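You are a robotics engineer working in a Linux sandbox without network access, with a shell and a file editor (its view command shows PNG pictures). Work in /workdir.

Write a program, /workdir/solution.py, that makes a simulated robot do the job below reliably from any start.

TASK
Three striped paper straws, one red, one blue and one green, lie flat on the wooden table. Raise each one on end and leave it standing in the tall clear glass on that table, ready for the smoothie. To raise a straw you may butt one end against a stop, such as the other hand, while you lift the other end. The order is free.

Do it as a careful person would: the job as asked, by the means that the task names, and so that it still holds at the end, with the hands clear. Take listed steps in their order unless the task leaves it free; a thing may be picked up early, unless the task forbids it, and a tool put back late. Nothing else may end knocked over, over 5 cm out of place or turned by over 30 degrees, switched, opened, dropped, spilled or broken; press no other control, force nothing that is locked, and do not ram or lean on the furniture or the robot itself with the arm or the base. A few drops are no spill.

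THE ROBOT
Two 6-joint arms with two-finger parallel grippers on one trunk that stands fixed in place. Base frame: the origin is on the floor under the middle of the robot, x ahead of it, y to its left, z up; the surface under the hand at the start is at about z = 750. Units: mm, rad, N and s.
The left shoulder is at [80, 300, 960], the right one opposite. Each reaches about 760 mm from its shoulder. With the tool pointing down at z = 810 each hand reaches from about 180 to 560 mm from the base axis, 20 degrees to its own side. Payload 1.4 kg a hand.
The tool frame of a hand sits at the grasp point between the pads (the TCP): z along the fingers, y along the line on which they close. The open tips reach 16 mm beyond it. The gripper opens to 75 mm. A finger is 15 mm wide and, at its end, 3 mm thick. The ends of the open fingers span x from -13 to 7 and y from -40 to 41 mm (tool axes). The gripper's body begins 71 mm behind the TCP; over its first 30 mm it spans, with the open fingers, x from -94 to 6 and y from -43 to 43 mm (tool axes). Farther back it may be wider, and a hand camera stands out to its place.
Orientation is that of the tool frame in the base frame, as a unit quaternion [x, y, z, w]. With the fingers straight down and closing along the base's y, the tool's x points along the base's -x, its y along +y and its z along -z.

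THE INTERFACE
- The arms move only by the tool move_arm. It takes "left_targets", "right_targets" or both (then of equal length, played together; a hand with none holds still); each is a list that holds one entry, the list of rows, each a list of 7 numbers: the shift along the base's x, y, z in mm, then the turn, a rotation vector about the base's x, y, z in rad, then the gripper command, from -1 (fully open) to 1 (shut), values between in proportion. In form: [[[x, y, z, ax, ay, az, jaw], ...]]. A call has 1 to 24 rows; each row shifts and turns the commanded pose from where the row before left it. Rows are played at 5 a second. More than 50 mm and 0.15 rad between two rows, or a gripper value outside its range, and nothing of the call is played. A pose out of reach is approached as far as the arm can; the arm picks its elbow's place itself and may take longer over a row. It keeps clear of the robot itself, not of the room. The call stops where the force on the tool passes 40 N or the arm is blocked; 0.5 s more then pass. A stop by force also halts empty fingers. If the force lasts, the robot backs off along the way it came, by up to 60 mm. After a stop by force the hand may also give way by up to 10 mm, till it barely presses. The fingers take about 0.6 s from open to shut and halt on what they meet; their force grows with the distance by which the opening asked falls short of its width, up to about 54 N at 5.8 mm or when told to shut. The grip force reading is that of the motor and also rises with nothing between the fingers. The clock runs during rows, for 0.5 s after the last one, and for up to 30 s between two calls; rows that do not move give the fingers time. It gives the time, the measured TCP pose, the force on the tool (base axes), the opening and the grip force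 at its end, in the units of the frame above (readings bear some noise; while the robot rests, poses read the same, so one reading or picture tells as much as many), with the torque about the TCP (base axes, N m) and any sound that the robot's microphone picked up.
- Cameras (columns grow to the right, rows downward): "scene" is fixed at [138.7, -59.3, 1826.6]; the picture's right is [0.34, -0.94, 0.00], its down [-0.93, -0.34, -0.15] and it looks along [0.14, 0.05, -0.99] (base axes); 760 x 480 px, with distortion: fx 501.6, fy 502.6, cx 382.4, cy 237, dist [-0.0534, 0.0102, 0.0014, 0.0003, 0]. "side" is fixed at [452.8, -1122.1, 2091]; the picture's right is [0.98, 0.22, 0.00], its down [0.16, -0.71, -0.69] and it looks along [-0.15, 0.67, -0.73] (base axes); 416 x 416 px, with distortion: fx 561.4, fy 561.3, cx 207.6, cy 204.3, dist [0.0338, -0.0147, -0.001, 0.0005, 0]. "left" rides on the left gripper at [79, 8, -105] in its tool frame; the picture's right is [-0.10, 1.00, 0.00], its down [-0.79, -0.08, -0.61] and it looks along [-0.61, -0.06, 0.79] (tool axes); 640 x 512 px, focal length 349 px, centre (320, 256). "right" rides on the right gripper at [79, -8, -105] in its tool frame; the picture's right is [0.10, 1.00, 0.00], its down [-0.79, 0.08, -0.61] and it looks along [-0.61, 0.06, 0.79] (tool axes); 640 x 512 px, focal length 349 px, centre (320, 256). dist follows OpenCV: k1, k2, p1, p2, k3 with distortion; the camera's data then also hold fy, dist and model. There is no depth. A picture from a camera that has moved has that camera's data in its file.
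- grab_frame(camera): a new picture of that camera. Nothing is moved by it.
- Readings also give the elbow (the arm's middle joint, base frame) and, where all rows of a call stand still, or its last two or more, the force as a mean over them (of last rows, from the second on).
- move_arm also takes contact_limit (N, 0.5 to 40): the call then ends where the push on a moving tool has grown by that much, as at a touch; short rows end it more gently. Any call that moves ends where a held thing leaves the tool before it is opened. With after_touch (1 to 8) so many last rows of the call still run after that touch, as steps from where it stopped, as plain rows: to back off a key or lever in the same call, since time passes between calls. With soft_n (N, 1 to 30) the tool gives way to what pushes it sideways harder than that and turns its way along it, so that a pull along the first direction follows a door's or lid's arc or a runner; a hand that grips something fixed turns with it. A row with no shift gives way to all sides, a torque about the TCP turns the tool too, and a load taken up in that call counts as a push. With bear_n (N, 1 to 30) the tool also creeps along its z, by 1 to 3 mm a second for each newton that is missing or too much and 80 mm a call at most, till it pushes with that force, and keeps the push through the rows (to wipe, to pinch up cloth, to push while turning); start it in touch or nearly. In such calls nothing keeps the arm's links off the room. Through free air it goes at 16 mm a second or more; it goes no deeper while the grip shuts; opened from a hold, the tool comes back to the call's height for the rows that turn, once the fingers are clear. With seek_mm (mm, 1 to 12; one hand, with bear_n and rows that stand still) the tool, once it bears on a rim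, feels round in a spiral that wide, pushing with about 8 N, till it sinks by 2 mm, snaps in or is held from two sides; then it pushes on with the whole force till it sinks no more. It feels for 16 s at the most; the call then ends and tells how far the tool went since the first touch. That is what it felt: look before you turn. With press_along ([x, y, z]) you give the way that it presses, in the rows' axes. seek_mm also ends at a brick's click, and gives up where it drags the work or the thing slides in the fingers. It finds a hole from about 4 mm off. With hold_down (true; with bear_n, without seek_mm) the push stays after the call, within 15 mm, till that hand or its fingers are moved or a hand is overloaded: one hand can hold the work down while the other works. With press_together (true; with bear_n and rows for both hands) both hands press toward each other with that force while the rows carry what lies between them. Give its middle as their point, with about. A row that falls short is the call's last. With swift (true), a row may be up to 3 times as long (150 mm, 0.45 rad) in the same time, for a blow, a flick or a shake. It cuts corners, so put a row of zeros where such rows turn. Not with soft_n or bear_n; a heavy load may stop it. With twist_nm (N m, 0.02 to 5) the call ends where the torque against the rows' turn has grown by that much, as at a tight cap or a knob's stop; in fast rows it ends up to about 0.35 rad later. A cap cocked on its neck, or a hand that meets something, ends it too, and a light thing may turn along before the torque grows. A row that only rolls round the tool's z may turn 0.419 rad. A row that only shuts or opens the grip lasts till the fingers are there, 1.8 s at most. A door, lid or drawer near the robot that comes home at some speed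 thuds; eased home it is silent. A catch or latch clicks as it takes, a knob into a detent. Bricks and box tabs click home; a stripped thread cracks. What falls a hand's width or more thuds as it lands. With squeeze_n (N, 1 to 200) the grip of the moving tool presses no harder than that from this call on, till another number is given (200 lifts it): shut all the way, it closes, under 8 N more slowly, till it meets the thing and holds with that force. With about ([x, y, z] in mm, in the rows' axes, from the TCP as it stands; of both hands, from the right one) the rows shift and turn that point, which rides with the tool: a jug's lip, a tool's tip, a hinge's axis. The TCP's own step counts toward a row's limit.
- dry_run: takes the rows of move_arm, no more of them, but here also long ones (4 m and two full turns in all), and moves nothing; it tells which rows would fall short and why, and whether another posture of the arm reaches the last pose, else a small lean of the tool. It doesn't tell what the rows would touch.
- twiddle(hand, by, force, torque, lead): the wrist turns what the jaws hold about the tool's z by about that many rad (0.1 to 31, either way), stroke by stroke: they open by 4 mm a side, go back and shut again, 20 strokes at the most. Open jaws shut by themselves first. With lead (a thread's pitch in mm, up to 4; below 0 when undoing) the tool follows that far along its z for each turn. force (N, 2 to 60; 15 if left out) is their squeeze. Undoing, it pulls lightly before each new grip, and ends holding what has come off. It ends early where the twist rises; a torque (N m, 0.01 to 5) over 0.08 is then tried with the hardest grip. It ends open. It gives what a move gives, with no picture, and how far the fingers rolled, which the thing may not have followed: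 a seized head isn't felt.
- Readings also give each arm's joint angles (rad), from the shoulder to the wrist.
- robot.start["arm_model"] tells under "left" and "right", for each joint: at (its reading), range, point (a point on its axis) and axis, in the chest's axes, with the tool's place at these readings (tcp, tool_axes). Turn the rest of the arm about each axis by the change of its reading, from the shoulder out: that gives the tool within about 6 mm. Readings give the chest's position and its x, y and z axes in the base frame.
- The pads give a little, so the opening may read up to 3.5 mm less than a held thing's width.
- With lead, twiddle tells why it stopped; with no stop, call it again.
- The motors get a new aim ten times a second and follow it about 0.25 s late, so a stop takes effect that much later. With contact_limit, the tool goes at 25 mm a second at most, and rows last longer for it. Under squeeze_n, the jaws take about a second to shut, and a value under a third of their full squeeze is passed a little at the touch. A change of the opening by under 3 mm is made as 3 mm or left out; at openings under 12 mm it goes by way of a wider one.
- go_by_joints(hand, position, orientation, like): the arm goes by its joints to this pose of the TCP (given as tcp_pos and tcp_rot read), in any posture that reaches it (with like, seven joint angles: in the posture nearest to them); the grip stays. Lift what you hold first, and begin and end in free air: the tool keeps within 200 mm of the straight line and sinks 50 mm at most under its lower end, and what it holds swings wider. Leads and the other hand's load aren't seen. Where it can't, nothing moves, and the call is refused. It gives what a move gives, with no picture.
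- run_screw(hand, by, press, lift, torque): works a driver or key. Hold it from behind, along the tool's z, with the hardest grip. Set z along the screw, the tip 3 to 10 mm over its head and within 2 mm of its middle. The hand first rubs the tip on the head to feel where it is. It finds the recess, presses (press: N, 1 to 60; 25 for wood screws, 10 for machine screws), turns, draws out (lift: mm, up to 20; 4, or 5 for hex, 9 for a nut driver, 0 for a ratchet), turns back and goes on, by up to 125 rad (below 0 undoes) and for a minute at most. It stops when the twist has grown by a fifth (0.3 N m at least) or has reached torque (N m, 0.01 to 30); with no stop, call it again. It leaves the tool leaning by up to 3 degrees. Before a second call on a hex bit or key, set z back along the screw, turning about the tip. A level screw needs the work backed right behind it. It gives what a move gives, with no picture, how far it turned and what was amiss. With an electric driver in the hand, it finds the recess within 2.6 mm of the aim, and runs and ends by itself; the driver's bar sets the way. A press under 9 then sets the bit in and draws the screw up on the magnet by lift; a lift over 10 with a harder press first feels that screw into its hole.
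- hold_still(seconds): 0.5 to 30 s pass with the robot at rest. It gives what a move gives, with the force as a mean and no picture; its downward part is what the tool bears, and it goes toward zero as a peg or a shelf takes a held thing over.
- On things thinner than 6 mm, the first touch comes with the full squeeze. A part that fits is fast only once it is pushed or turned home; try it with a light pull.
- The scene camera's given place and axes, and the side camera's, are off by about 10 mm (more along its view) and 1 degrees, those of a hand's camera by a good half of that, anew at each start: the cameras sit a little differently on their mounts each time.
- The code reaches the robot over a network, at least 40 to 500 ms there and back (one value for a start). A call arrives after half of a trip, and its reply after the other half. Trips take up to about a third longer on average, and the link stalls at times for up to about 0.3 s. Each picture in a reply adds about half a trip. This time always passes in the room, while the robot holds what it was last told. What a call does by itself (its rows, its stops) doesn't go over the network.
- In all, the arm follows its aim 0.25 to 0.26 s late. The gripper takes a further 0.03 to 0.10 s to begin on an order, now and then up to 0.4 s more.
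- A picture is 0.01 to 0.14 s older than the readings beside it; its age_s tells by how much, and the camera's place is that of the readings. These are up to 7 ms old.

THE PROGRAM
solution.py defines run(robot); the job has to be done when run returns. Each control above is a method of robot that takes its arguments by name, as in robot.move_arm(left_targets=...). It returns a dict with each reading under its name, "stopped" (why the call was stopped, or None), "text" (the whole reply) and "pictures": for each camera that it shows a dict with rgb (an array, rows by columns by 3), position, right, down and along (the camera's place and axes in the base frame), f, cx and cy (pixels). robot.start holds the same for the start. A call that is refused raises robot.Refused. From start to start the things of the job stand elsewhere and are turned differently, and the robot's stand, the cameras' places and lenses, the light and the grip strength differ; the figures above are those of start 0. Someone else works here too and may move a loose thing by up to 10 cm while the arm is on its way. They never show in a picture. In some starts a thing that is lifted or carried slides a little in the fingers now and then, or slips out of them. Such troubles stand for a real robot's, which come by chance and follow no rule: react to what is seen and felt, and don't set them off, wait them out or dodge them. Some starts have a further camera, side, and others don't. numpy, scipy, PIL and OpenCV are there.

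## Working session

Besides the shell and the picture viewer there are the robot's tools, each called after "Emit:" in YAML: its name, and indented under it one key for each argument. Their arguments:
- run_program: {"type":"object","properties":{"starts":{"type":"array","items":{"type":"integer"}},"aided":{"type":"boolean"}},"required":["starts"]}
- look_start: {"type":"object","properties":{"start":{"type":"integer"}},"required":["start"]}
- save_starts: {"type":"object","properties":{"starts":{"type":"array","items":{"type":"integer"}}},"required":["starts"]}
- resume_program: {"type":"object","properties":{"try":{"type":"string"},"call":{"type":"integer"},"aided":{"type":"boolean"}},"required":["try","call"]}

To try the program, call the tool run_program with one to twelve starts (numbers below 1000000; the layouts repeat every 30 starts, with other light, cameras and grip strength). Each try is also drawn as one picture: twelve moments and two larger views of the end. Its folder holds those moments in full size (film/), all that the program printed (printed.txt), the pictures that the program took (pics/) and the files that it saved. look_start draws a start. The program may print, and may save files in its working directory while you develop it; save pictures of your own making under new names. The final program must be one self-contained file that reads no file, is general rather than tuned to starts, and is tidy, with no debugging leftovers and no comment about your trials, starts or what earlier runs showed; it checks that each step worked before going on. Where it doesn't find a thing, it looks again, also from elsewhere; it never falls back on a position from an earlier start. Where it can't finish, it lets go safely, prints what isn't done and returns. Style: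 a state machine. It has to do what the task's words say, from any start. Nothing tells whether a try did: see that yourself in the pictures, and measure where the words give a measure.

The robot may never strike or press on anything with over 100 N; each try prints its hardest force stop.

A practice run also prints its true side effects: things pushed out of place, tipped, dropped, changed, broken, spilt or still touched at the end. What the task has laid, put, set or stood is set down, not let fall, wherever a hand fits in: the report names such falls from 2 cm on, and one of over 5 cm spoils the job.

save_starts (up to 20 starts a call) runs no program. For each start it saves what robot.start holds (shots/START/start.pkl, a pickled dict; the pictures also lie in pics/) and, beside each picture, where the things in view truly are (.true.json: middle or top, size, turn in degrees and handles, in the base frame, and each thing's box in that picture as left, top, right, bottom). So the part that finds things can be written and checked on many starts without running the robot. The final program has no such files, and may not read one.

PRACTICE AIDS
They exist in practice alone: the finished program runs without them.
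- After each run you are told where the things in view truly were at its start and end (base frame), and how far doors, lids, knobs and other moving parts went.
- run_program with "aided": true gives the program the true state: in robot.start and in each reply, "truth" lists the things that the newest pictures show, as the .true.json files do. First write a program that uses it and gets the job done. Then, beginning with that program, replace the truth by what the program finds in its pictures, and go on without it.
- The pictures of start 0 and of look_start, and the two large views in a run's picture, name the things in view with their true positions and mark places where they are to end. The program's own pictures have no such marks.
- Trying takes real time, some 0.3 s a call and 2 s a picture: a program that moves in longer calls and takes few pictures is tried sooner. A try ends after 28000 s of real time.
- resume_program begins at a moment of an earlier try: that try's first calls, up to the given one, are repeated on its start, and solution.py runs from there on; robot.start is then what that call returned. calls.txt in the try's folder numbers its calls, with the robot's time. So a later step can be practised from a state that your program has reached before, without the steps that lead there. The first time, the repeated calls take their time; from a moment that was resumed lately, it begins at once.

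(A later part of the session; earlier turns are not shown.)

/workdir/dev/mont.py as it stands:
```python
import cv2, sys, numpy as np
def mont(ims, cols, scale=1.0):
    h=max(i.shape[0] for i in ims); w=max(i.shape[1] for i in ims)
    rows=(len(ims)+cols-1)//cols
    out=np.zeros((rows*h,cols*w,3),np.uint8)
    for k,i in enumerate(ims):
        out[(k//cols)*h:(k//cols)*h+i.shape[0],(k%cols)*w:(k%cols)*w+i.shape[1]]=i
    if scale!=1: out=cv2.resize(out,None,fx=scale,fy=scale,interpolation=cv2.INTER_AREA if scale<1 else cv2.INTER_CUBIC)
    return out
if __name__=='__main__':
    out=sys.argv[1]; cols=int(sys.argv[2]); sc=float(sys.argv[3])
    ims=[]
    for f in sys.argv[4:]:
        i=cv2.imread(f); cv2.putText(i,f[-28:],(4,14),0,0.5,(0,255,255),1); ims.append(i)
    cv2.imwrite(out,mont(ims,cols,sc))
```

View /workdir/v/a.png

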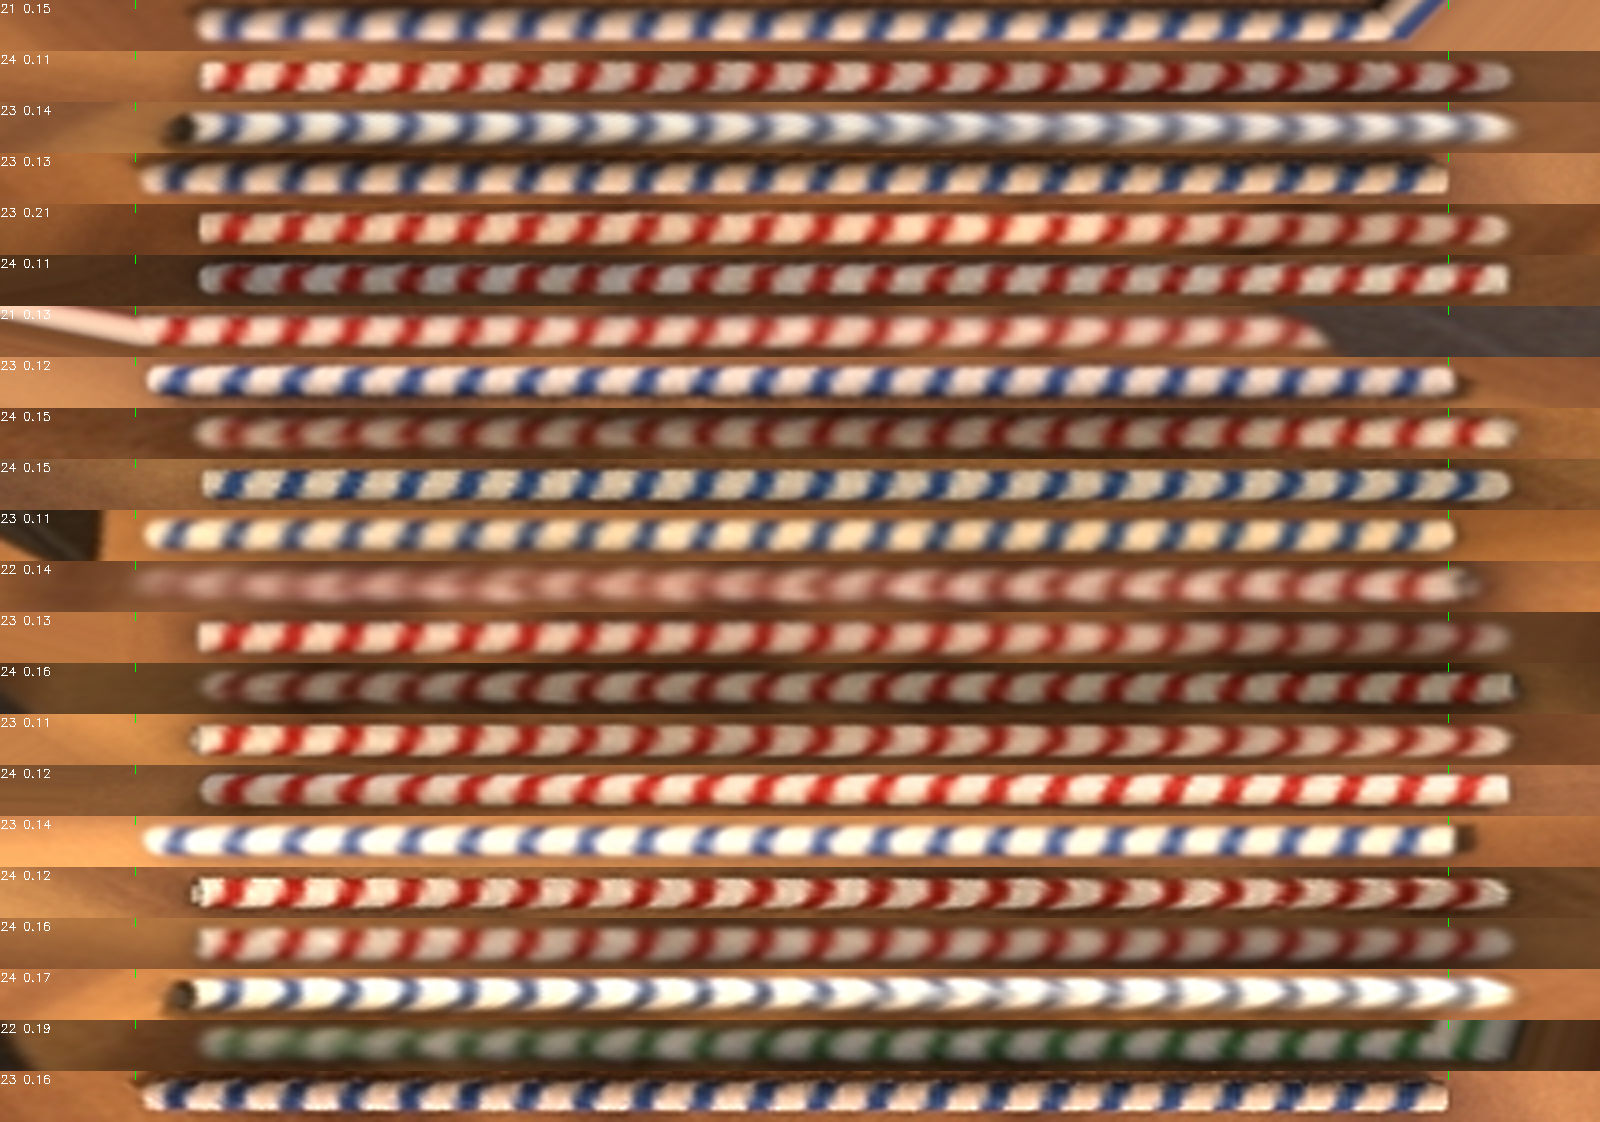

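```bash
cd /workdir && ls -la . src dev runs && cat src/p0_head.py src/p1_kin.py
```

```text
.:
total 44
drwxr-xr-x  9 agent agent 4096 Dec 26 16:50 .
drwxr-xr-x 22 root  root  4096 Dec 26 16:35 ..
drwxr-xr-x  2 agent agent 4096 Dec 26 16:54 dev
drwxr-xr-x  2 agent agent 4096 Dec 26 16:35 pics
drwxr-xr-x  4 agent agent 4096 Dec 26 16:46 runs
drwxr-xr-x 42 agent agent 4096 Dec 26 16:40 shots
-rw-r--r--  1 agent agent 6319 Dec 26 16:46 solution.py
drwxr-xr-x  2 agent agent 4096 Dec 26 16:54 src
drwxr-xr-x  3 agent agent 4096 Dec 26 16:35 start0
drwxr-xr-x  2 agent agent 4096 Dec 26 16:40 v

dev:
total 76
drwxr-xr-x 2 agent agent 4096 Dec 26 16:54 .
drwxr-xr-x 9 agent agent 4096 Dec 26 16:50 ..
-rw-r--r-- 1 agent agent 1341 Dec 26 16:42 common.py
-rw-r--r-- 1 agent agent 1174 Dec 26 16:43 exp1.py
-rw-r--r-- 1 agent agent 1003 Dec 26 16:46 exp2.py
-rw-r--r-- 1 agent agent 3039 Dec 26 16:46 exp_base.py
-rw-r--r-- 1 agent agent 2506 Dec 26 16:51 feas.py
-rw-r--r-- 1 agent agent 2277 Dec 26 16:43 kin.py
-rw-r--r-- 1 agent agent  582 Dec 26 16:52 lib.py
-rw-r--r-- 1 agent agent  573 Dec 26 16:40 lst.py
-rw-r--r-- 1 agent agent  714 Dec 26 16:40 mont.py
-rw-r--r-- 1 agent agent  274 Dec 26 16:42 t1.py
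-rw-r--r-- 1 agent agent 1566 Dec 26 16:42 t2.py
-rw-r--r-- 1 agent agent 1073 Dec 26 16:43 t3.py
-rw-r--r-- 1 agent agent  450 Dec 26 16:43 t4.py
-rw-r--r-- 1 agent agent 1069 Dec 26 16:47 t5.py
-rw-r--r-- 1 agent agent  989 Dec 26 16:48 t6.py
-rw-r--r-- 1 agent agent  489 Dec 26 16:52 t7.py
-rw-r--r-- 1 agent agent 1382 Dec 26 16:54 t8.py

runs:
total 16
drwxr-xr-x 4 agent agent 4096 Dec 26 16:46 .
drwxr-xr-x 9 agent agent 4096 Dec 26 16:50 ..
drwxr-xr-x 4 agent agent 4096 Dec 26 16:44 003_start0
drwxr-xr-x 4 agent agent 4096 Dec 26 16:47 004_start0

src:
total 36
drwxr-xr-x 2 agent agent  4096 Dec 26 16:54 .
drwxr-xr-x 9 agent agent  4096 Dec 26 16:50 ..
-rw-r--r-- 1 agent agent  2835 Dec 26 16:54 p0_head.py
-rw-r--r-- 1 agent agent  7280 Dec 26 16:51 p1_kin.py
-rw-r--r-- 1 agent agent 12543 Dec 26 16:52 p3_vision.py
"""Stand three paper straws in a tall glass.

The scene camera finds the straws and the glass. One hand pinches a straw near an end, guided by its own
camera, and turns it upright. The other hand's camera watches the straw and the rim while the straw is
lowered to the bottom of the glass. Units are mm and rad, in the base frame unless a name says otherwise.
"""
from dataclasses import dataclass, replace
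from itertools import product

import cv2
import numpy as np
from scipy import ndimage
from scipy.optimize import least_squares
from scipy.spatial.transform import Rotation

UP = np.array([0.0, 0.0, 1.0])
SIDE = {"left": 1.0, "right": -1.0}
OTHER = {"left": "right", "right": "left"}
COLOURS = ("red", "green", "blue")

TABLE_Z = 750.0
STRAW_LENGTH, STRAW_RADIUS = 197.0, 3.0
STRIPE_PITCH, STRIPE_COUNT = 8.8, 22
GLASS_HEIGHT, GLASS_DEPTH, GLASS_RADIUS, RIM_RADIUS = 150.0, 136.0, 32.0, 30.0
RIM_Z = TABLE_Z + GLASS_HEIGHT


def unit(v):
    v = np.asarray(v, float)
    return v / np.linalg.norm(v, axis=-1, keepdims=True)


def level(v):
    """The horizontal part of v."""
    return np.asarray(v, float) * [1.0, 1.0, 0.0]


def heading(angle):
    angle = np.asarray(angle, float)
    return np.stack([np.cos(angle), np.sin(angle), np.zeros(angle.shape)], -1)


def turn(rotvec):
    return Rotation.from_rotvec(rotvec).as_matrix()


def turn_between(a, b):
    """The rotation vector of the least turn that takes unit vector a to unit vector b."""
    axis = np.cross(a, b)
    sine = np.linalg.norm(axis)
    return axis * np.arctan2(sine, a @ b) / max(sine, 1e-9)


def frame(first, third):
    """Right-handed axes, as columns, with this first axis and the third one nearest to the given."""
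    first, third = np.broadcast_arrays(unit(first), third)
    third = unit(third - first * (first * third).sum(-1, keepdims=True))
    return np.stack([first, np.cross(third, first), third], -1)


def segment_distance(points, a, b):
    along = np.clip((points - a) @ (b - a) / ((b - a) @ (b - a)), 0.0, 1.0)
    return np.linalg.norm(points - a - along[..., None] * (b - a), axis=-1)


@dataclass
class Straw:
    """A straw's axis: one end and the direction from it to the other."""
    end: np.ndarray
    way: np.ndarray

    def at(self, distance):
        return self.end + np.multiply.outer(distance, self.way)

    @property
    def far_end(self):
        return self.at(STRAW_LENGTH)

    @property
    def middle(self):
        return self.at(STRAW_LENGTH / 2)

    def flipped(self):
        return Straw(self.far_end, -self.way)

    def shifted(self, shift):
        return Straw(self.end + shift, self.way)

    def in_base(self, pose):
        return Straw(pose[0] + pose[1] @ self.end, pose[1] @ self.way)

    def in_tool(self, pose):
        return Straw((self.end - pose[0]) @ pose[1], self.way @ pose[1])


# ---------------------------------------------------------------- the arm and the room around it

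UPPER_ARM, FOREARM, FOREARM_BEND, WRIST_LINK, HAND_LENGTH, HAND_CRANK = 264.0, 252.24, 0.2402, 74.0, 166.3, 44.0
JOINT_LOW = np.array([-2.5, -1.53, 0.42, -1.536, -1.45, -2.059])
JOINT_HIGH = np.array([2.5, 2.05, 3.05, 1.536, 1.45, 2.059])
MOUNT_LOW, MOUNT_HIGH = np.array([-110.0, -455.0, 790.0]), np.array([158.0, 455.0, 856.0])
FULL_OPENING = 75.0
FINGER_TIP = np.array([2.0, 0.0, 13.0])
CAMERA_PLACE = np.array([79.0, 0.0, -105.0])
CLUTTER_HEIGHT = 32.0

# Balls (x, y, z, radius) in the tool frame; a finger's y counts from its pad.
FINGER_BALLS = np.array([[2, 2, 10, 6], [-2, 3, -4, 10], [-4, 6, -25, 11], [-24, 5, -27, 11], [-7, 13, -55, 15],
                         [-42, 12, -52, 15], [-80, 12, -72, 14]], float)
HAND_BALLS = np.array([[x, y, -86, 19] for x in (-12, -44, -76) for y in (-27, 27)]
                      + [[-44, 0, -120, 32], [-44, 0, -160, 36], [15, 0, -120, 12], [48, 0, -116, 12],
                         [86, 0, -113, 24]], float)
TIP_BALLS, ARM_BALLS, STRAW_BALLS = 8, 11, 12


def arm_base(hand):
    return np.array([60.0, 300.0 * SIDE[hand], 960.0])


def chain(hand, q):
    """The places of the arm's joints and the pose of its tool, for any array of joint vectors."""
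    q = np.asarray(q, float)
    out, across = heading(q[..., 0]), heading(q[..., 0] + np.pi / 2)

    def way(pitch):
        return np.sin(pitch)[..., None] * out + np.cos(pitch)[..., None] * UP

    fore, pitch = q[..., 1] + q[..., 2], q[..., 1] + q[..., 2] + q[..., 3]
    shoulder = arm_base(hand) + 20.0 * out
    elbow = shoulder + UPPER_ARM * way(q[..., 1])
    wrist = elbow + FOREARM * way(fore - FOREARM_BEND)
    centre = wrist + WRIST_LINK * way(pitch)
    yaw_axis = way(pitch + np.pi / 2)
    z = np.cos(q[..., 4:5]) * way(pitch) + np.sin(q[..., 4:5]) * across
    x = np.cos(q[..., 5:6]) * yaw_axis + np.sin(q[..., 5:6]) * np.cross(z, yaw_axis)
    return {"shoulder": shoulder, "elbow": elbow, "knuckle": elbow + 60.0 * way(fore - np.pi / 2), "wrist": wrist,
            "motor": centre - 68.0 * yaw_axis, "place": centre + HAND_LENGTH * z + HAND_CRANK * x,
            "axes": np.stack([x, np.cross(z, x), z], -1)}


def tool_pose(hand, q):
    links = chain(hand, q)
    return links["place"], links["axes"]


def joints_for(hand, place, axes):
    """The elbow-up joint vectors for an array of tool poses; NaN where a pose is out of reach."""
    x, z = axes[..., 0], axes[..., 2]
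    centre = place - HAND_LENGTH * z - HAND_CRANK * x - arm_base(hand)
    swing = np.arctan2(centre[..., 1], centre[..., 0])
    out, across = heading(swing), heading(swing + np.pi / 2)
    yaw = np.arcsin(np.clip((z * across).sum(-1), -1.0, 1.0))
    pitch = (np.arctan2((z * out).sum(-1), z[..., 2]) + 0.5) % (2 * np.pi) - 0.5
    yaw_axis = np.cos(pitch)[..., None] * out - np.sin(pitch)[..., None] * UP
    roll = np.arctan2((x * np.cross(z, yaw_axis)).sum(-1), (x * yaw_axis).sum(-1))
    ahead = (centre * out).sum(-1) - 20.0 - WRIST_LINK * np.sin(pitch)
    above = centre[..., 2] - WRIST_LINK * np.cos(pitch)
    cosine = (ahead ** 2 + above ** 2 - UPPER_ARM ** 2 - FOREARM ** 2) / (2 * UPPER_ARM * FOREARM)
    bend = np.where(np.abs(cosine) < 1.0, np.arccos(np.clip(cosine, -1.0, 1.0)), np.nan)
    lift = np.arctan2(ahead, above) - np.arctan2(FOREARM * np.sin(bend), UPPER_ARM + FOREARM * np.cos(bend))
    return np.stack([swing, lift, bend + FOREARM_BEND, pitch - lift - bend - FOREARM_BEND, yaw, roll], -1)


def joint_room(q):
    """The least distance of any joint from its limits; negative beyond them or out of reach."""
    return np.nan_to_num(np.minimum(q - JOINT_LOW, JOINT_HIGH - q), nan=-9.0).min(-1)


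def tool_balls(opening):
    fingers = FINGER_BALLS + [0.0, opening / 2, 0.0, 0.0]
    return np.concatenate([np.stack([fingers, fingers * [1, -1, 1, 1]], 1).reshape(-1, 4), HAND_BALLS])


def body_balls(hand, q, opening, held=None):
    """Centres and radii of balls that cover the hand, then the arm, then the straw held (tool frame)."""
    links = chain(hand, q)

    def carried(points):
        return links["place"][..., None, :] + points @ np.swapaxes(links["axes"], -1, -2)

    def between(a, b, share):
        return links[a] + share * (links[b] - links[a])

    arm = ([links["motor"], links["wrist"]] + [between("wrist", "knuckle", s) for s in (0.25, 0.5, 0.75, 1.0)]
           + [between("elbow", "shoulder", s) for s in (0.0, 0.25, 0.5, 0.75, 1.0)])
    balls = tool_balls(opening)
    centres = [carried(balls[:, :3]), np.stack(arm, -2)]
    radii = [balls[:, 3], [44, 44, 38, 40, 48, 48, 54, 42, 42, 42, 46]]
    if held is not None:
        centres.append(carried(held.at(np.linspace(0.0, STRAW_LENGTH, STRAW_BALLS))))
        radii.append([STRAW_RADIUS] * STRAW_BALLS)
    return np.concatenate(centres, -2), np.concatenate(radii)


@dataclass
class Room:
    """What an arm has to keep clear of."""
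    rim: np.ndarray = None
    standing: tuple = ()
    wall_x: float = 750.0
    other_arm: tuple = None

    def clearance(self, hand, q, opening, held=None, at_table=False, at_glass=False):
        """The least gap of the body; the finger tips may near the table or the straw enter the glass if told."""
        centres, radii = body_balls(hand, np.nan_to_num(q), opening, held)
        index = np.arange(len(radii))
        first_arm = len(FINGER_BALLS) * 2 + len(HAND_BALLS)
        in_hand, is_straw = index < first_arm, index >= first_arm + ARM_BALLS
        is_upper_arm = (index >= first_arm + 7) & ~is_straw

        height = centres[..., 2] - TABLE_Z - CLUTTER_HEIGHT
        gap = np.where(at_table & (index < TIP_BALLS) | (at_table | at_glass) & is_straw, np.inf, height)
        outside = np.maximum(MOUNT_LOW - centres, centres - MOUNT_HIGH)
        mount = np.linalg.norm(np.maximum(outside, 0.0), axis=-1) + np.minimum(outside.max(-1), 0.0)
        gap = np.minimum(gap, np.where(is_upper_arm, np.inf, mount))
        gap = np.minimum(gap, self.wall_x - centres[..., 0])
        if self.rim is not None:
            near = self.glass_distance(centres)
            for straw in self.standing:
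                near = np.minimum(near, segment_distance(centres, straw.end, straw.far_end) - STRAW_RADIUS)
            gap = np.minimum(gap, np.where(at_glass & is_straw, np.inf, near))
        if self.other_arm is not None:
            gap = np.minimum(gap, ball_distance(centres, *self.other_arm) - 15.0)
        own = ball_distance(centres, centres[..., is_upper_arm, :], radii[is_upper_arm])
        gap = np.minimum(gap, np.where(in_hand | is_straw, own, np.inf))
        return (gap - radii).min(-1)

    def glass_distance(self, points):
        side = np.linalg.norm(points[..., :2] - self.rim[:2], axis=-1) - GLASS_RADIUS
        above = points[..., 2] - self.rim[2]
        return np.hypot(np.maximum(side, 0.0), np.maximum(above, 0.0)) + np.minimum(np.maximum(side, above), 0.0)


def ball_distance(points, centres, radii):
    """The distance of each point from the nearest of the balls."""
    square = ((points ** 2).sum(-1)[..., :, None] + (centres ** 2).sum(-1)[..., None, :]
              - 2 * points @ np.swapaxes(centres, -1, -2))
    return (np.sqrt(np.maximum(square, 0.0)) - radii).min(-1)
```

```bash
cd /workdir && cat src/p3_vision.py && cat dev/lib.py dev/exp_base.py dev/feas.py
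```

```text
# ---------------------------------------------------------------- seeing

# How much darker than the white paper each stripe is in log red, green and blue.
STRIPE_SHADE = {"red": unit([0.25, 1.0, 0.95]), "green": unit([1.0, 0.55, 0.9]), "blue": unit([1.0, 0.72, 0.33])}
END_MARGIN = (STRAW_LENGTH - (STRIPE_COUNT - 1) * STRIPE_PITCH) / 2


class View:
    """A picture with its camera. The shift corrects the camera's given place."""

    def __init__(self, picture, shift=0.0):
        self.rgb = np.asarray(picture["rgb"])
        self.shade = np.log(self.rgb.astype(np.float32) + 14.0)
        self.place = np.asarray(picture["position"], float) + shift
        self.axes = frame(np.asarray(picture["right"], float), np.asarray(picture["along"], float))
        self.focal = np.array([picture["f"], picture.get("fy", picture["f"])], float)
        self.centre = np.array([picture["cx"], picture["cy"]], float) - 0.5
        self.lens = np.asarray(picture.get("dist", np.zeros(5)), float)

    def pixels(self, points):
        local = (points - self.place) @ self.axes
        flat = local[..., :2] / np.maximum(local[..., 2:], 1e-3)
        x, y = np.clip(flat[..., 0], -1.5, 1.5), np.clip(flat[..., 1], -1.5, 1.5)
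        k1, k2, p1, p2, k3 = self.lens
        r = x * x + y * y
        gain = 1 + r * (k1 + r * (k2 + r * k3))
        bent = [x * gain + 2 * p1 * x * y + p2 * (r + 2 * x * x), y * gain + p1 * (r + 2 * y * y) + 2 * p2 * x * y]
        return np.stack(bent, -1) * self.focal + self.centre

    def shows(self, points, margin=1.0):
        at = self.pixels(points)
        return ((at >= margin) & (at <= np.array(self.rgb.shape[1::-1]) - 1 - margin)).all(-1)

    def sample(self, points, image=None):
        """The picture at a two-dimensional grid of points."""
        at = self.pixels(points).astype(np.float32)
        return cv2.remap(self.shade if image is None else image, at[..., 0], at[..., 1], cv2.INTER_CUBIC,
                         borderMode=cv2.BORDER_REPLICATE)

    def plan_view(self, height, step, image=None):
        """The picture redrawn on a level plane over the table, and the plane's points."""
        x, y = np.meshgrid(np.arange(90.0, 940.0, step), np.arange(-560.0, 560.0, step), indexing="ij")
        points = np.stack([x, y, np.full(x.shape, height)], -1)
        return self.sample(points, image), points


def peak_offset(values, index):
    """Where the parabola through a peak and its two neighbours has its top, from the peak."""
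    if not 0 < index < len(values) - 1:
        return 0.0
    before, top, after = values[index - 1:index + 2]
    return float(np.clip(0.5 * (after - before) / max(2 * top - before - after, 1e-9), -0.5, 0.5))


def stripe_wave(image, step, periods=3):
    """The complex strength of stripes that follow one another along the image's rows."""
    half = int(periods * STRIPE_PITCH / step / 2)
    along = np.arange(-half, half + 1)
    window = np.cos(along * np.pi / (2 * half + 2)) ** 2
    wave = np.exp(2j * np.pi * along * step / STRIPE_PITCH)
    kernel = 2 * window * (wave - np.average(wave, weights=window)) / window.sum()
    across = cv2.getGaussianKernel(2 * int(3 / step) + 1, 1.2 / step)
    real, imaginary = (cv2.sepFilter2D(image, cv2.CV_32F, part, across) for part in (kernel.real, kernel.imag))
    return real + 1j * imaginary


def thin_stripes(image, step):
    """The strength of stripes that lie in a band no wider than a straw, with diminishing returns."""
    strength = np.abs(stripe_wave(image, step))
    aside = int(round(7.0 / step))
    flanks = np.minimum(np.roll(strength, aside, 0), np.roll(strength, -aside, 0))
    return np.sqrt(strength + 0.01) - np.sqrt(0.5 * flanks + 0.25 * (np.roll(strength, aside, 0)
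                                                                      + np.roll(strength, -aside, 0)) + 0.01)


@dataclass
class Sighting:
    """A straw found in a picture. Its end is worked out from the first stripe seen."""
    straw: Straw
    stripes: int
    span: float
    colour: str
    contrast: float
    misfit: float

    @property
    def whole(self):
        return self.span > (STRIPE_COUNT - 1.5) * STRIPE_PITCH


class Band:
    """A picture redrawn along a line: columns run with the line, rows across it."""
    STEP = 0.6

    def __init__(self, view, line, reach, width, flat):
        self.line = line
        self.across = unit(np.cross(line.way, UP if flat else line.middle - view.place))
        self.along = np.arange(reach[0], reach[1], self.STEP)
        self.aside = np.arange(-int(width / self.STEP), int(width / self.STEP) + 1) * self.STEP
        points = self.points(self.along[None, :], self.aside[:, None])
        self.image, self.shown = view.sample(points), view.shows(points)

    def points(self, along, aside):
        return self.line.at(along) + np.multiply.outer(aside, self.across)

    def striped_lines(self, shade, angle, count):
        """The most likely striped lines of this shade, best first."""
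        evidence = thin_stripes(self.image @ shade.astype(np.float32), self.STEP) * self.shown
        evidence = np.maximum(evidence, -0.03).astype(np.float32)[:, ::4]
        along = self.along[::4] - self.along.mean()
        slopes = np.tan(np.arange(-angle, angle + 0.005, 0.01))
        rows, columns = np.indices(evidence.shape, dtype=np.float32)
        votes = np.array([cv2.remap(evidence, columns, rows + (slope * along / self.STEP).astype(np.float32),
                                    cv2.INTER_LINEAR).sum(1) for slope in slopes])
        peaks = np.argwhere(votes == ndimage.maximum_filter(votes, (13, 11)))
        lines = []
        for turned, row in sorted(peaks, key=lambda peak: -votes[tuple(peak)])[:count]:
            offset = self.aside[row] - slopes[turned] * self.along.mean()
            lines.append(Straw(self.points(0.0, offset), unit(self.line.way + slopes[turned] * self.across)))
        return lines

    def stripe_points(self, shade):
        """The middles of the stripes that lie in a row along the band, their numbers and their shade."""
        grey = self.image @ shade.astype(np.float32)
        wave = stripe_wave(grey, self.STEP, 2)
        core = np.abs(self.aside) < 1.6
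        profile = self.image[core].mean(0)
        smooth = ndimage.gaussian_filter1d(profile, 1.0 / self.STEP, axis=0, mode="nearest")
        reach = int(round(0.45 * STRIPE_PITCH / self.STEP))
        before, after = np.roll(smooth, reach, 0), np.roll(smooth, -reach, 0)
        dip = (before + after) / 2 - smooth
        depth = np.minimum(before @ shade, after @ shade) - smooth @ shade
        response = dip @ shade
        shown = ndimage.minimum_filter1d(self.shown[core].all(0), 2 * reach + 1, mode="constant")
        peaks = np.flatnonzero((response == ndimage.maximum_filter1d(response, 2 * reach + 1)) & shown & (depth > 0))
        if len(peaks) < 4:
            return None
        usual = np.sort(response[peaks])[-min(5, len(peaks))]
        peaks = peaks[response[peaks] > 0.25 * usual]
        along = self.along[peaks] + self.STEP * np.array([peak_offset(response, peak) for peak in peaks])
        chosen, numbers = longest_row(along)
        if len(chosen) < 4:
            return None
        weight = np.abs(wave[:, peaks[chosen]])
        weight = np.maximum(weight - 0.4 * weight.max(0), 0.0)
        aside = self.aside @ weight / weight.sum(0)
        return self.points(along[chosen], aside), numbers, np.median(dip[peaks[chosen]], axis=0)


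def longest_row(places):
    """The longest run of evenly spaced places, bridging short gaps: their indices and their numbers in it."""
    best = ([], [])
    for first in range(len(places) - 1):
        pitch = places[first + 1] - places[first]
        if not 0.65 < pitch / STRIPE_PITCH < 1.45:
            continue
        chosen, numbers = [first, first + 1], [0, 1]
        for index in range(first + 2, len(places)):
            steps = (places[index] - places[chosen[-1]]) / pitch
            if 1 <= round(steps) <= 4 and abs(steps - round(steps)) < 0.22:
                chosen.append(index)
                numbers.append(numbers[-1] + round(steps))
                back = max(0, len(chosen) - 5)
                pitch = (places[index] - places[chosen[back]]) / (numbers[-1] - numbers[back])
        while len(chosen) > 2 and numbers[-1] - numbers[-2] > 1:
            chosen, numbers = chosen[:-1], numbers[:-1]
        if len(chosen) > len(best[0]):
            best = (chosen, numbers)
    return np.array(best[0], int), np.array(best[1], float)


def fit_stripes(view, points, numbers, guess, flat):
    """The line in space whose evenly spaced stripes appear where these points do, and the misfit in pixels."""
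    seen, middle = view.pixels(points), points.mean(0)
    along = (numbers - numbers.mean()) * STRIPE_PITCH
    across = frame(guess.way, view.place - middle)[:, 1:]

    def line(x):
        return Straw(middle + x[:3], unit(guess.way + across @ x[3:]))

    def misses(x):
        fitted = line(x)
        held_to = [x[2] / 0.5, fitted.way[2] / 0.002] if flat else np.r_[x[:3] / 40.0, x[3:] / 0.08]
        return np.r_[(view.pixels(fitted.at(along)) - seen).ravel() / 0.3, held_to]

    result = least_squares(misses, np.zeros(5), loss="soft_l1", x_scale=[1, 1, 1, 0.01, 0.01])
    face = line(result.x)
    misfit = 0.3 * np.median(np.linalg.norm(result.fun[:2 * len(along)].reshape(-1, 2), axis=1))
    return Straw(face.at(along[0] - END_MARGIN), face.way), misfit


def colour_of(shade):
    return max(COLOURS, key=lambda colour: shade @ STRIPE_SHADE[colour])


def trace_straw(view, line, shade, reach, flat=False):
    """Follow the stripes along a line that lies on a straw in the picture."""
    for _ in range(3):
        found = Band(view, line, reach, 5.0, flat).stripe_points(shade)
        if found is None:
            return None
        points, numbers, stripe = found
        line, misfit = fit_stripes(view, points, numbers, line, flat)
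        reach = (-45.0, STRAW_LENGTH + 25.0)
    axis = line.shifted(-STRAW_RADIUS * frame(line.way, view.place - line.middle)[:, 2])
    return Sighting(axis, len(numbers), numbers[-1] * STRIPE_PITCH, colour_of(stripe), stripe @ shade, misfit)


def find_straw(view, guess, colour, width, angle, lying=False, least=5):
    """Measure in space the straw of this colour that lies within a width and an angle of the guess."""
    shade, reach = STRIPE_SHADE[colour], (-20.0 - width, STRAW_LENGTH + 20.0 + width)
    best = None
    for line in Band(view, guess, reach, width + 100.0 * angle, lying).striped_lines(shade, angle, 4):
        sighting = trace_straw(view, line, shade, reach)
        if (sighting and sighting.colour == colour and sighting.stripes >= least and sighting.misfit < 0.9
                and sighting.contrast > 0.1 and (best is None or sighting.stripes > best.stripes)):
            best = sighting
    return best


def lying_straws(view):
    """Search a picture for striped straws that lie on the table."""
    step = 1.5
    image, points = view.plan_view(TABLE_Z + 2 * STRAW_RADIUS, step)
    grey = image.mean(-1)
    size = int(np.hypot(*grey.shape))
    best, best_angle = np.zeros(grey.shape, np.float32), np.zeros(grey.shape, np.float32)
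    for angle in np.arange(0.0, 180.0, 3.0):
        warp = cv2.getRotationMatrix2D((grey.shape[1] / 2, grey.shape[0] / 2), angle, 1.0)
        warp[:, 2] += size / 2 - np.array(grey.shape[::-1]) / 2
        evidence = thin_stripes(cv2.warpAffine(grey, warp, (size, size), borderMode=cv2.BORDER_REPLICATE), step)
        evidence = cv2.blur(evidence, (int(120 / step), 1))
        evidence = cv2.warpAffine(evidence, warp, grey.shape[::-1], flags=cv2.WARP_INVERSE_MAP | cv2.INTER_LINEAR)
        best_angle[evidence > best] = angle
        best = np.maximum(best, evidence)
    best *= view.shows(points)
    sightings = []
    for _ in range(8):
        at = np.unravel_index(np.argmax(best), best.shape)
        if best[at] < 0.035:
            break
        way = heading(np.radians(90.0 - best_angle[at]))
        line = Straw(points[at] - way * STRAW_LENGTH / 2, way)
        sighting = trace_straw(view, line, unit([1, 1, 1]), (-70.0, STRAW_LENGTH + 70.0), flat=True)
        if sighting and sighting.stripes >= 8 and sighting.misfit < 0.6:
            sightings.append(sighting)
            best[segment_distance(points, sighting.straw.end, sighting.straw.at(sighting.span + 10.0)) < 14.0] = 0
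        best[segment_distance(points, line.at(50.0), line.at(150.0)) < 10.0] = 0
    return sightings


import sys,time,glob,os
sys.path.insert(0,'/workdir/dev')
for f in sorted(glob.glob('/workdir/src/p*.py')): exec(compile(open(f).read(),f,'exec'))
from common import load, ends, overlay
from mont import mont
import pickle, json
np.set_printoptions(precision=2,suppress=True,linewidth=200)
def truth_straws(t):
    out={}
    for c,th in zip(('red','blue','green'),[x for x in t if 'straw' in x['name']]):
        e=ends(th); out[c]=Straw(e[0],unit(e[1]-e[0]))
    return out
def truth_rim(t):
    g=[x for x in t if 'glass' in x['name']][0]; return np.array(g['centre'][:2]+[900.])
import pickle, json, time
np.set_printoptions(precision=2,suppress=True,linewidth=200)
class X:
    def __init__(s,robot):
        s.r=robot; s.last=robot.start; s.log=[]; s.jaw={'left':-1.0,'right':-1.0}
        s.cmd={h:s.pose(h) for h in SIDE}
    def pose(s,h):
        return np.array(s.last[h+'_tcp_pos'],float),Rot.from_quat(s.last[h+'_tcp_rot']).as_matrix()
    def keep(s,tag,r):
        if 'left_tcp_pos' in r: s.last=r
        s.log.append((tag,r,{h:(c[0].copy(),c[1].copy()) for h,c in s.cmd.items()}))
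    def rows(s,h,poses,jaw):
        out=[];p,R=s.cmd[h]
        for p2,R2 in poses:
            out.append([*map(float,p2-p),*map(float,Rot.from_matrix(R2@R.T).as_rotvec()),float(jaw)]);p,R=p2,R2
        s.cmd[h]=(p,R); return out
    def play(s,h,poses,jaw=None,tag='',**kw):
        if jaw is not None: s.jaw[h]=jaw
        for i in range(0,len(poses),24):
            t0=time.time()
            r=s.r.move_arm(**{h+'_targets':[s.rows(h,poses[i:i+24],s.jaw[h])]},**kw); s.keep(tag,r)
            p,R=s.pose(h)
            print(tag,h,'t',r['time_s'],'pos',p,'err',p-s.cmd[h][0],np.degrees(Rot.from_matrix(R@s.cmd[h][1].T).as_rotvec()),'F',r[h+'_ft_force'],'open',r[h+'_opening'],r[h+'_finger_force'],'stop',r['stopped'],list(r.get('pictures',{})),round(time.time()-t0,1))
        return r
    def line(s,h,p2,R2=None,step=30,**kw):
        p,R=s.cmd[h]; R2=R if R2 is None else R2; p2=np.array(p2,float)
        v=Rot.from_matrix(R2@R.T).as_rotvec(); n=int(max(1,np.ceil(np.linalg.norm(p2-p)/step),np.ceil(np.linalg.norm(v)/0.12)))
        return s.play(h,[(p+(p2-p)*k/n,Rot.from_rotvec(v*k/n).as_matrix()@R) for k in range(1,n+1)],**kw)
    def joint(s,h,p2,R2,**kw):
        q0=ik(h,*s.cmd[h]);q1=ik(h,np.array(p2,float),R2); print('  q',q0,q1)
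        for n in range(1,200):
            P,R=fk(h,q0+np.linspace(0,1,n+1)[:,None]*(q1-q0))
            if np.linalg.norm(np.diff(P,axis=0),axis=1).max()<35 and np.linalg.norm(Rot.from_matrix(R[1:]@R[:-1].transpose(0,2,1)).as_rotvec(),axis=1).max()<0.12: break
        return s.play(h,list(zip(P[1:],R[1:])),**kw)
    def grab(s,c,tag=''):
        t0=time.time(); r=s.r.grab_frame(camera=c); s.keep(tag,r); print('grab',c,tag,round(time.time()-t0,1)); s.truth(r); return r
    def truth(s,r):
        for t in r.get('truth',[]) if isinstance(r.get('truth',[]),list) else r['truth']['things']:
            print('      ',t['name'],t['centre'],t['yaw'],t['tilt'],t['foot_top_z'])
    def save(s):
        pickle.dump((s.r.start,s.log),open('log.pkl','wb'))
def frame(z,x):
    z=np.array(z,float);z/=np.linalg.norm(z);x=np.array(x,float);x=x-z*(x@z);x/=np.linalg.norm(x)
    return np.stack([x,np.cross(z,x),z],1)
def jaw(mm): return 1-2*mm/75
def observer(target,az,el,dist,off=20):
    az,el,off=np.radians([az,el,off])
    v=-np.array([np.cos(az)*np.cos(el),np.sin(az)*np.cos(el),np.sin(el)])
    cam=np.array(target)-v*dist
    e=el+off; z=-np.array([np.cos(az)*np.cos(e),np.sin(az)*np.cos(e),np.sin(e)])
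    R=frame(z,[0,0,-1])
    return cam-R@np.array([79,0,-105.]),R
import sys,time
for f in ('p0_head','p1_kin'): exec(open(f'/workdir/src/{f}.py').read())
from common import load, ends
def held_for(side,alpha,over):
    u=np.array([side*np.cos(alpha),0,np.sin(alpha)]); m=np.array([-side*np.sin(alpha),0,np.cos(alpha)])
    return Straw(FINGER_TIP-over*u,u),m
def pose_for(held,m,end,way,point):
    R=frame(way,point)@frame(held.way,m).T
    return end-R@held.end,R
for s in range(30):
    st,t=load(s)
    g=[x for x in t if 'glass' in x['name']][0]; rim=np.array(g['centre'][:2]+[900.])
    room=Room(rim,wall_x=max(750,rim[0]+70))
    ins={}
    for hand,side,al in product(SIDE,(1,-1),range(-30,31,10)):
        held,m=held_for(side,np.radians(al),20)
        best=[]
        for lam in (0,-10,-20,10):
            psi=np.radians(np.arange(-180,180,10)); M=heading(psi)
            depth=np.array([-85,-20,50,131.]); l=np.radians(lam*np.array([1,1,.5,0])+np.array([0,0,0,4]))
            way=-(UP*np.cos(l)[:,None]+M[:,None]*np.sin(l)[:,None])
            tip=rim+way*depth[:,None]
            p,R=pose_for(held,m,tip-way*197,way,M[:,None])
            q=joints_for(hand,p,R); jr=joint_room(q).min(-1); cl=room.clearance(hand,q,16,held,at_glass=True).min(-1)
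            ok=(jr>0.12)&(cl>12)
            if ok.any(): best=(lam,np.degrees(psi[ok]).round().astype(int)); break
        ins[hand,side,al]=best
    print(s,'glass',rim[:2],' '.join(f"{h[0]}{'A' if sd>0 else 'B'}:"+''.join(('.' if not ins[h,sd,al] else 'o' if ins[h,sd,al][0]==0 else 'l') for al in range(-30,31,10)) for h in SIDE for sd in (1,-1)))
    for th in t:
        if 'straw' not in th['name']: continue
        e=ends(th); S=Straw(e[0],unit(e[1]-e[0])); opts=[]
        for hand,side,al,flip in product(SIDE,(1,-1),range(-30,31,10),(0,1)):
            held,m=held_for(side,np.radians(al),20); SS=S.flipped() if flip else S
            for be in (0,5,-5,10,-10,15,-15):
                p,R=pose_for(held,m,SS.end,SS.way,turn(SS.way*np.radians(be))@-UP)
                P=p+np.array([0,30,60])[:,None]*UP
                q=joints_for(hand,P,np.broadcast_to(R,(3,3,3))); jr=joint_room(q).min(); cl=room.clearance(hand,q,30,None,at_table=True).min()
                if jr>0.1 and cl>12:
                    opts.append((abs(al-10)/10+abs(be)/4+(side<0)*2+(0 if ins[hand,side,al] else 100),hand[0]+('A' if side>0 else 'B'),al,be,round(jr,2),round(cl))); break
        opts.sort()
        if opts[0][0]>2.5: print('     ',th['centre'][:2],th['yaw'],' | '.join(' '.join(map(str,o)) for o in opts[:3]))
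```

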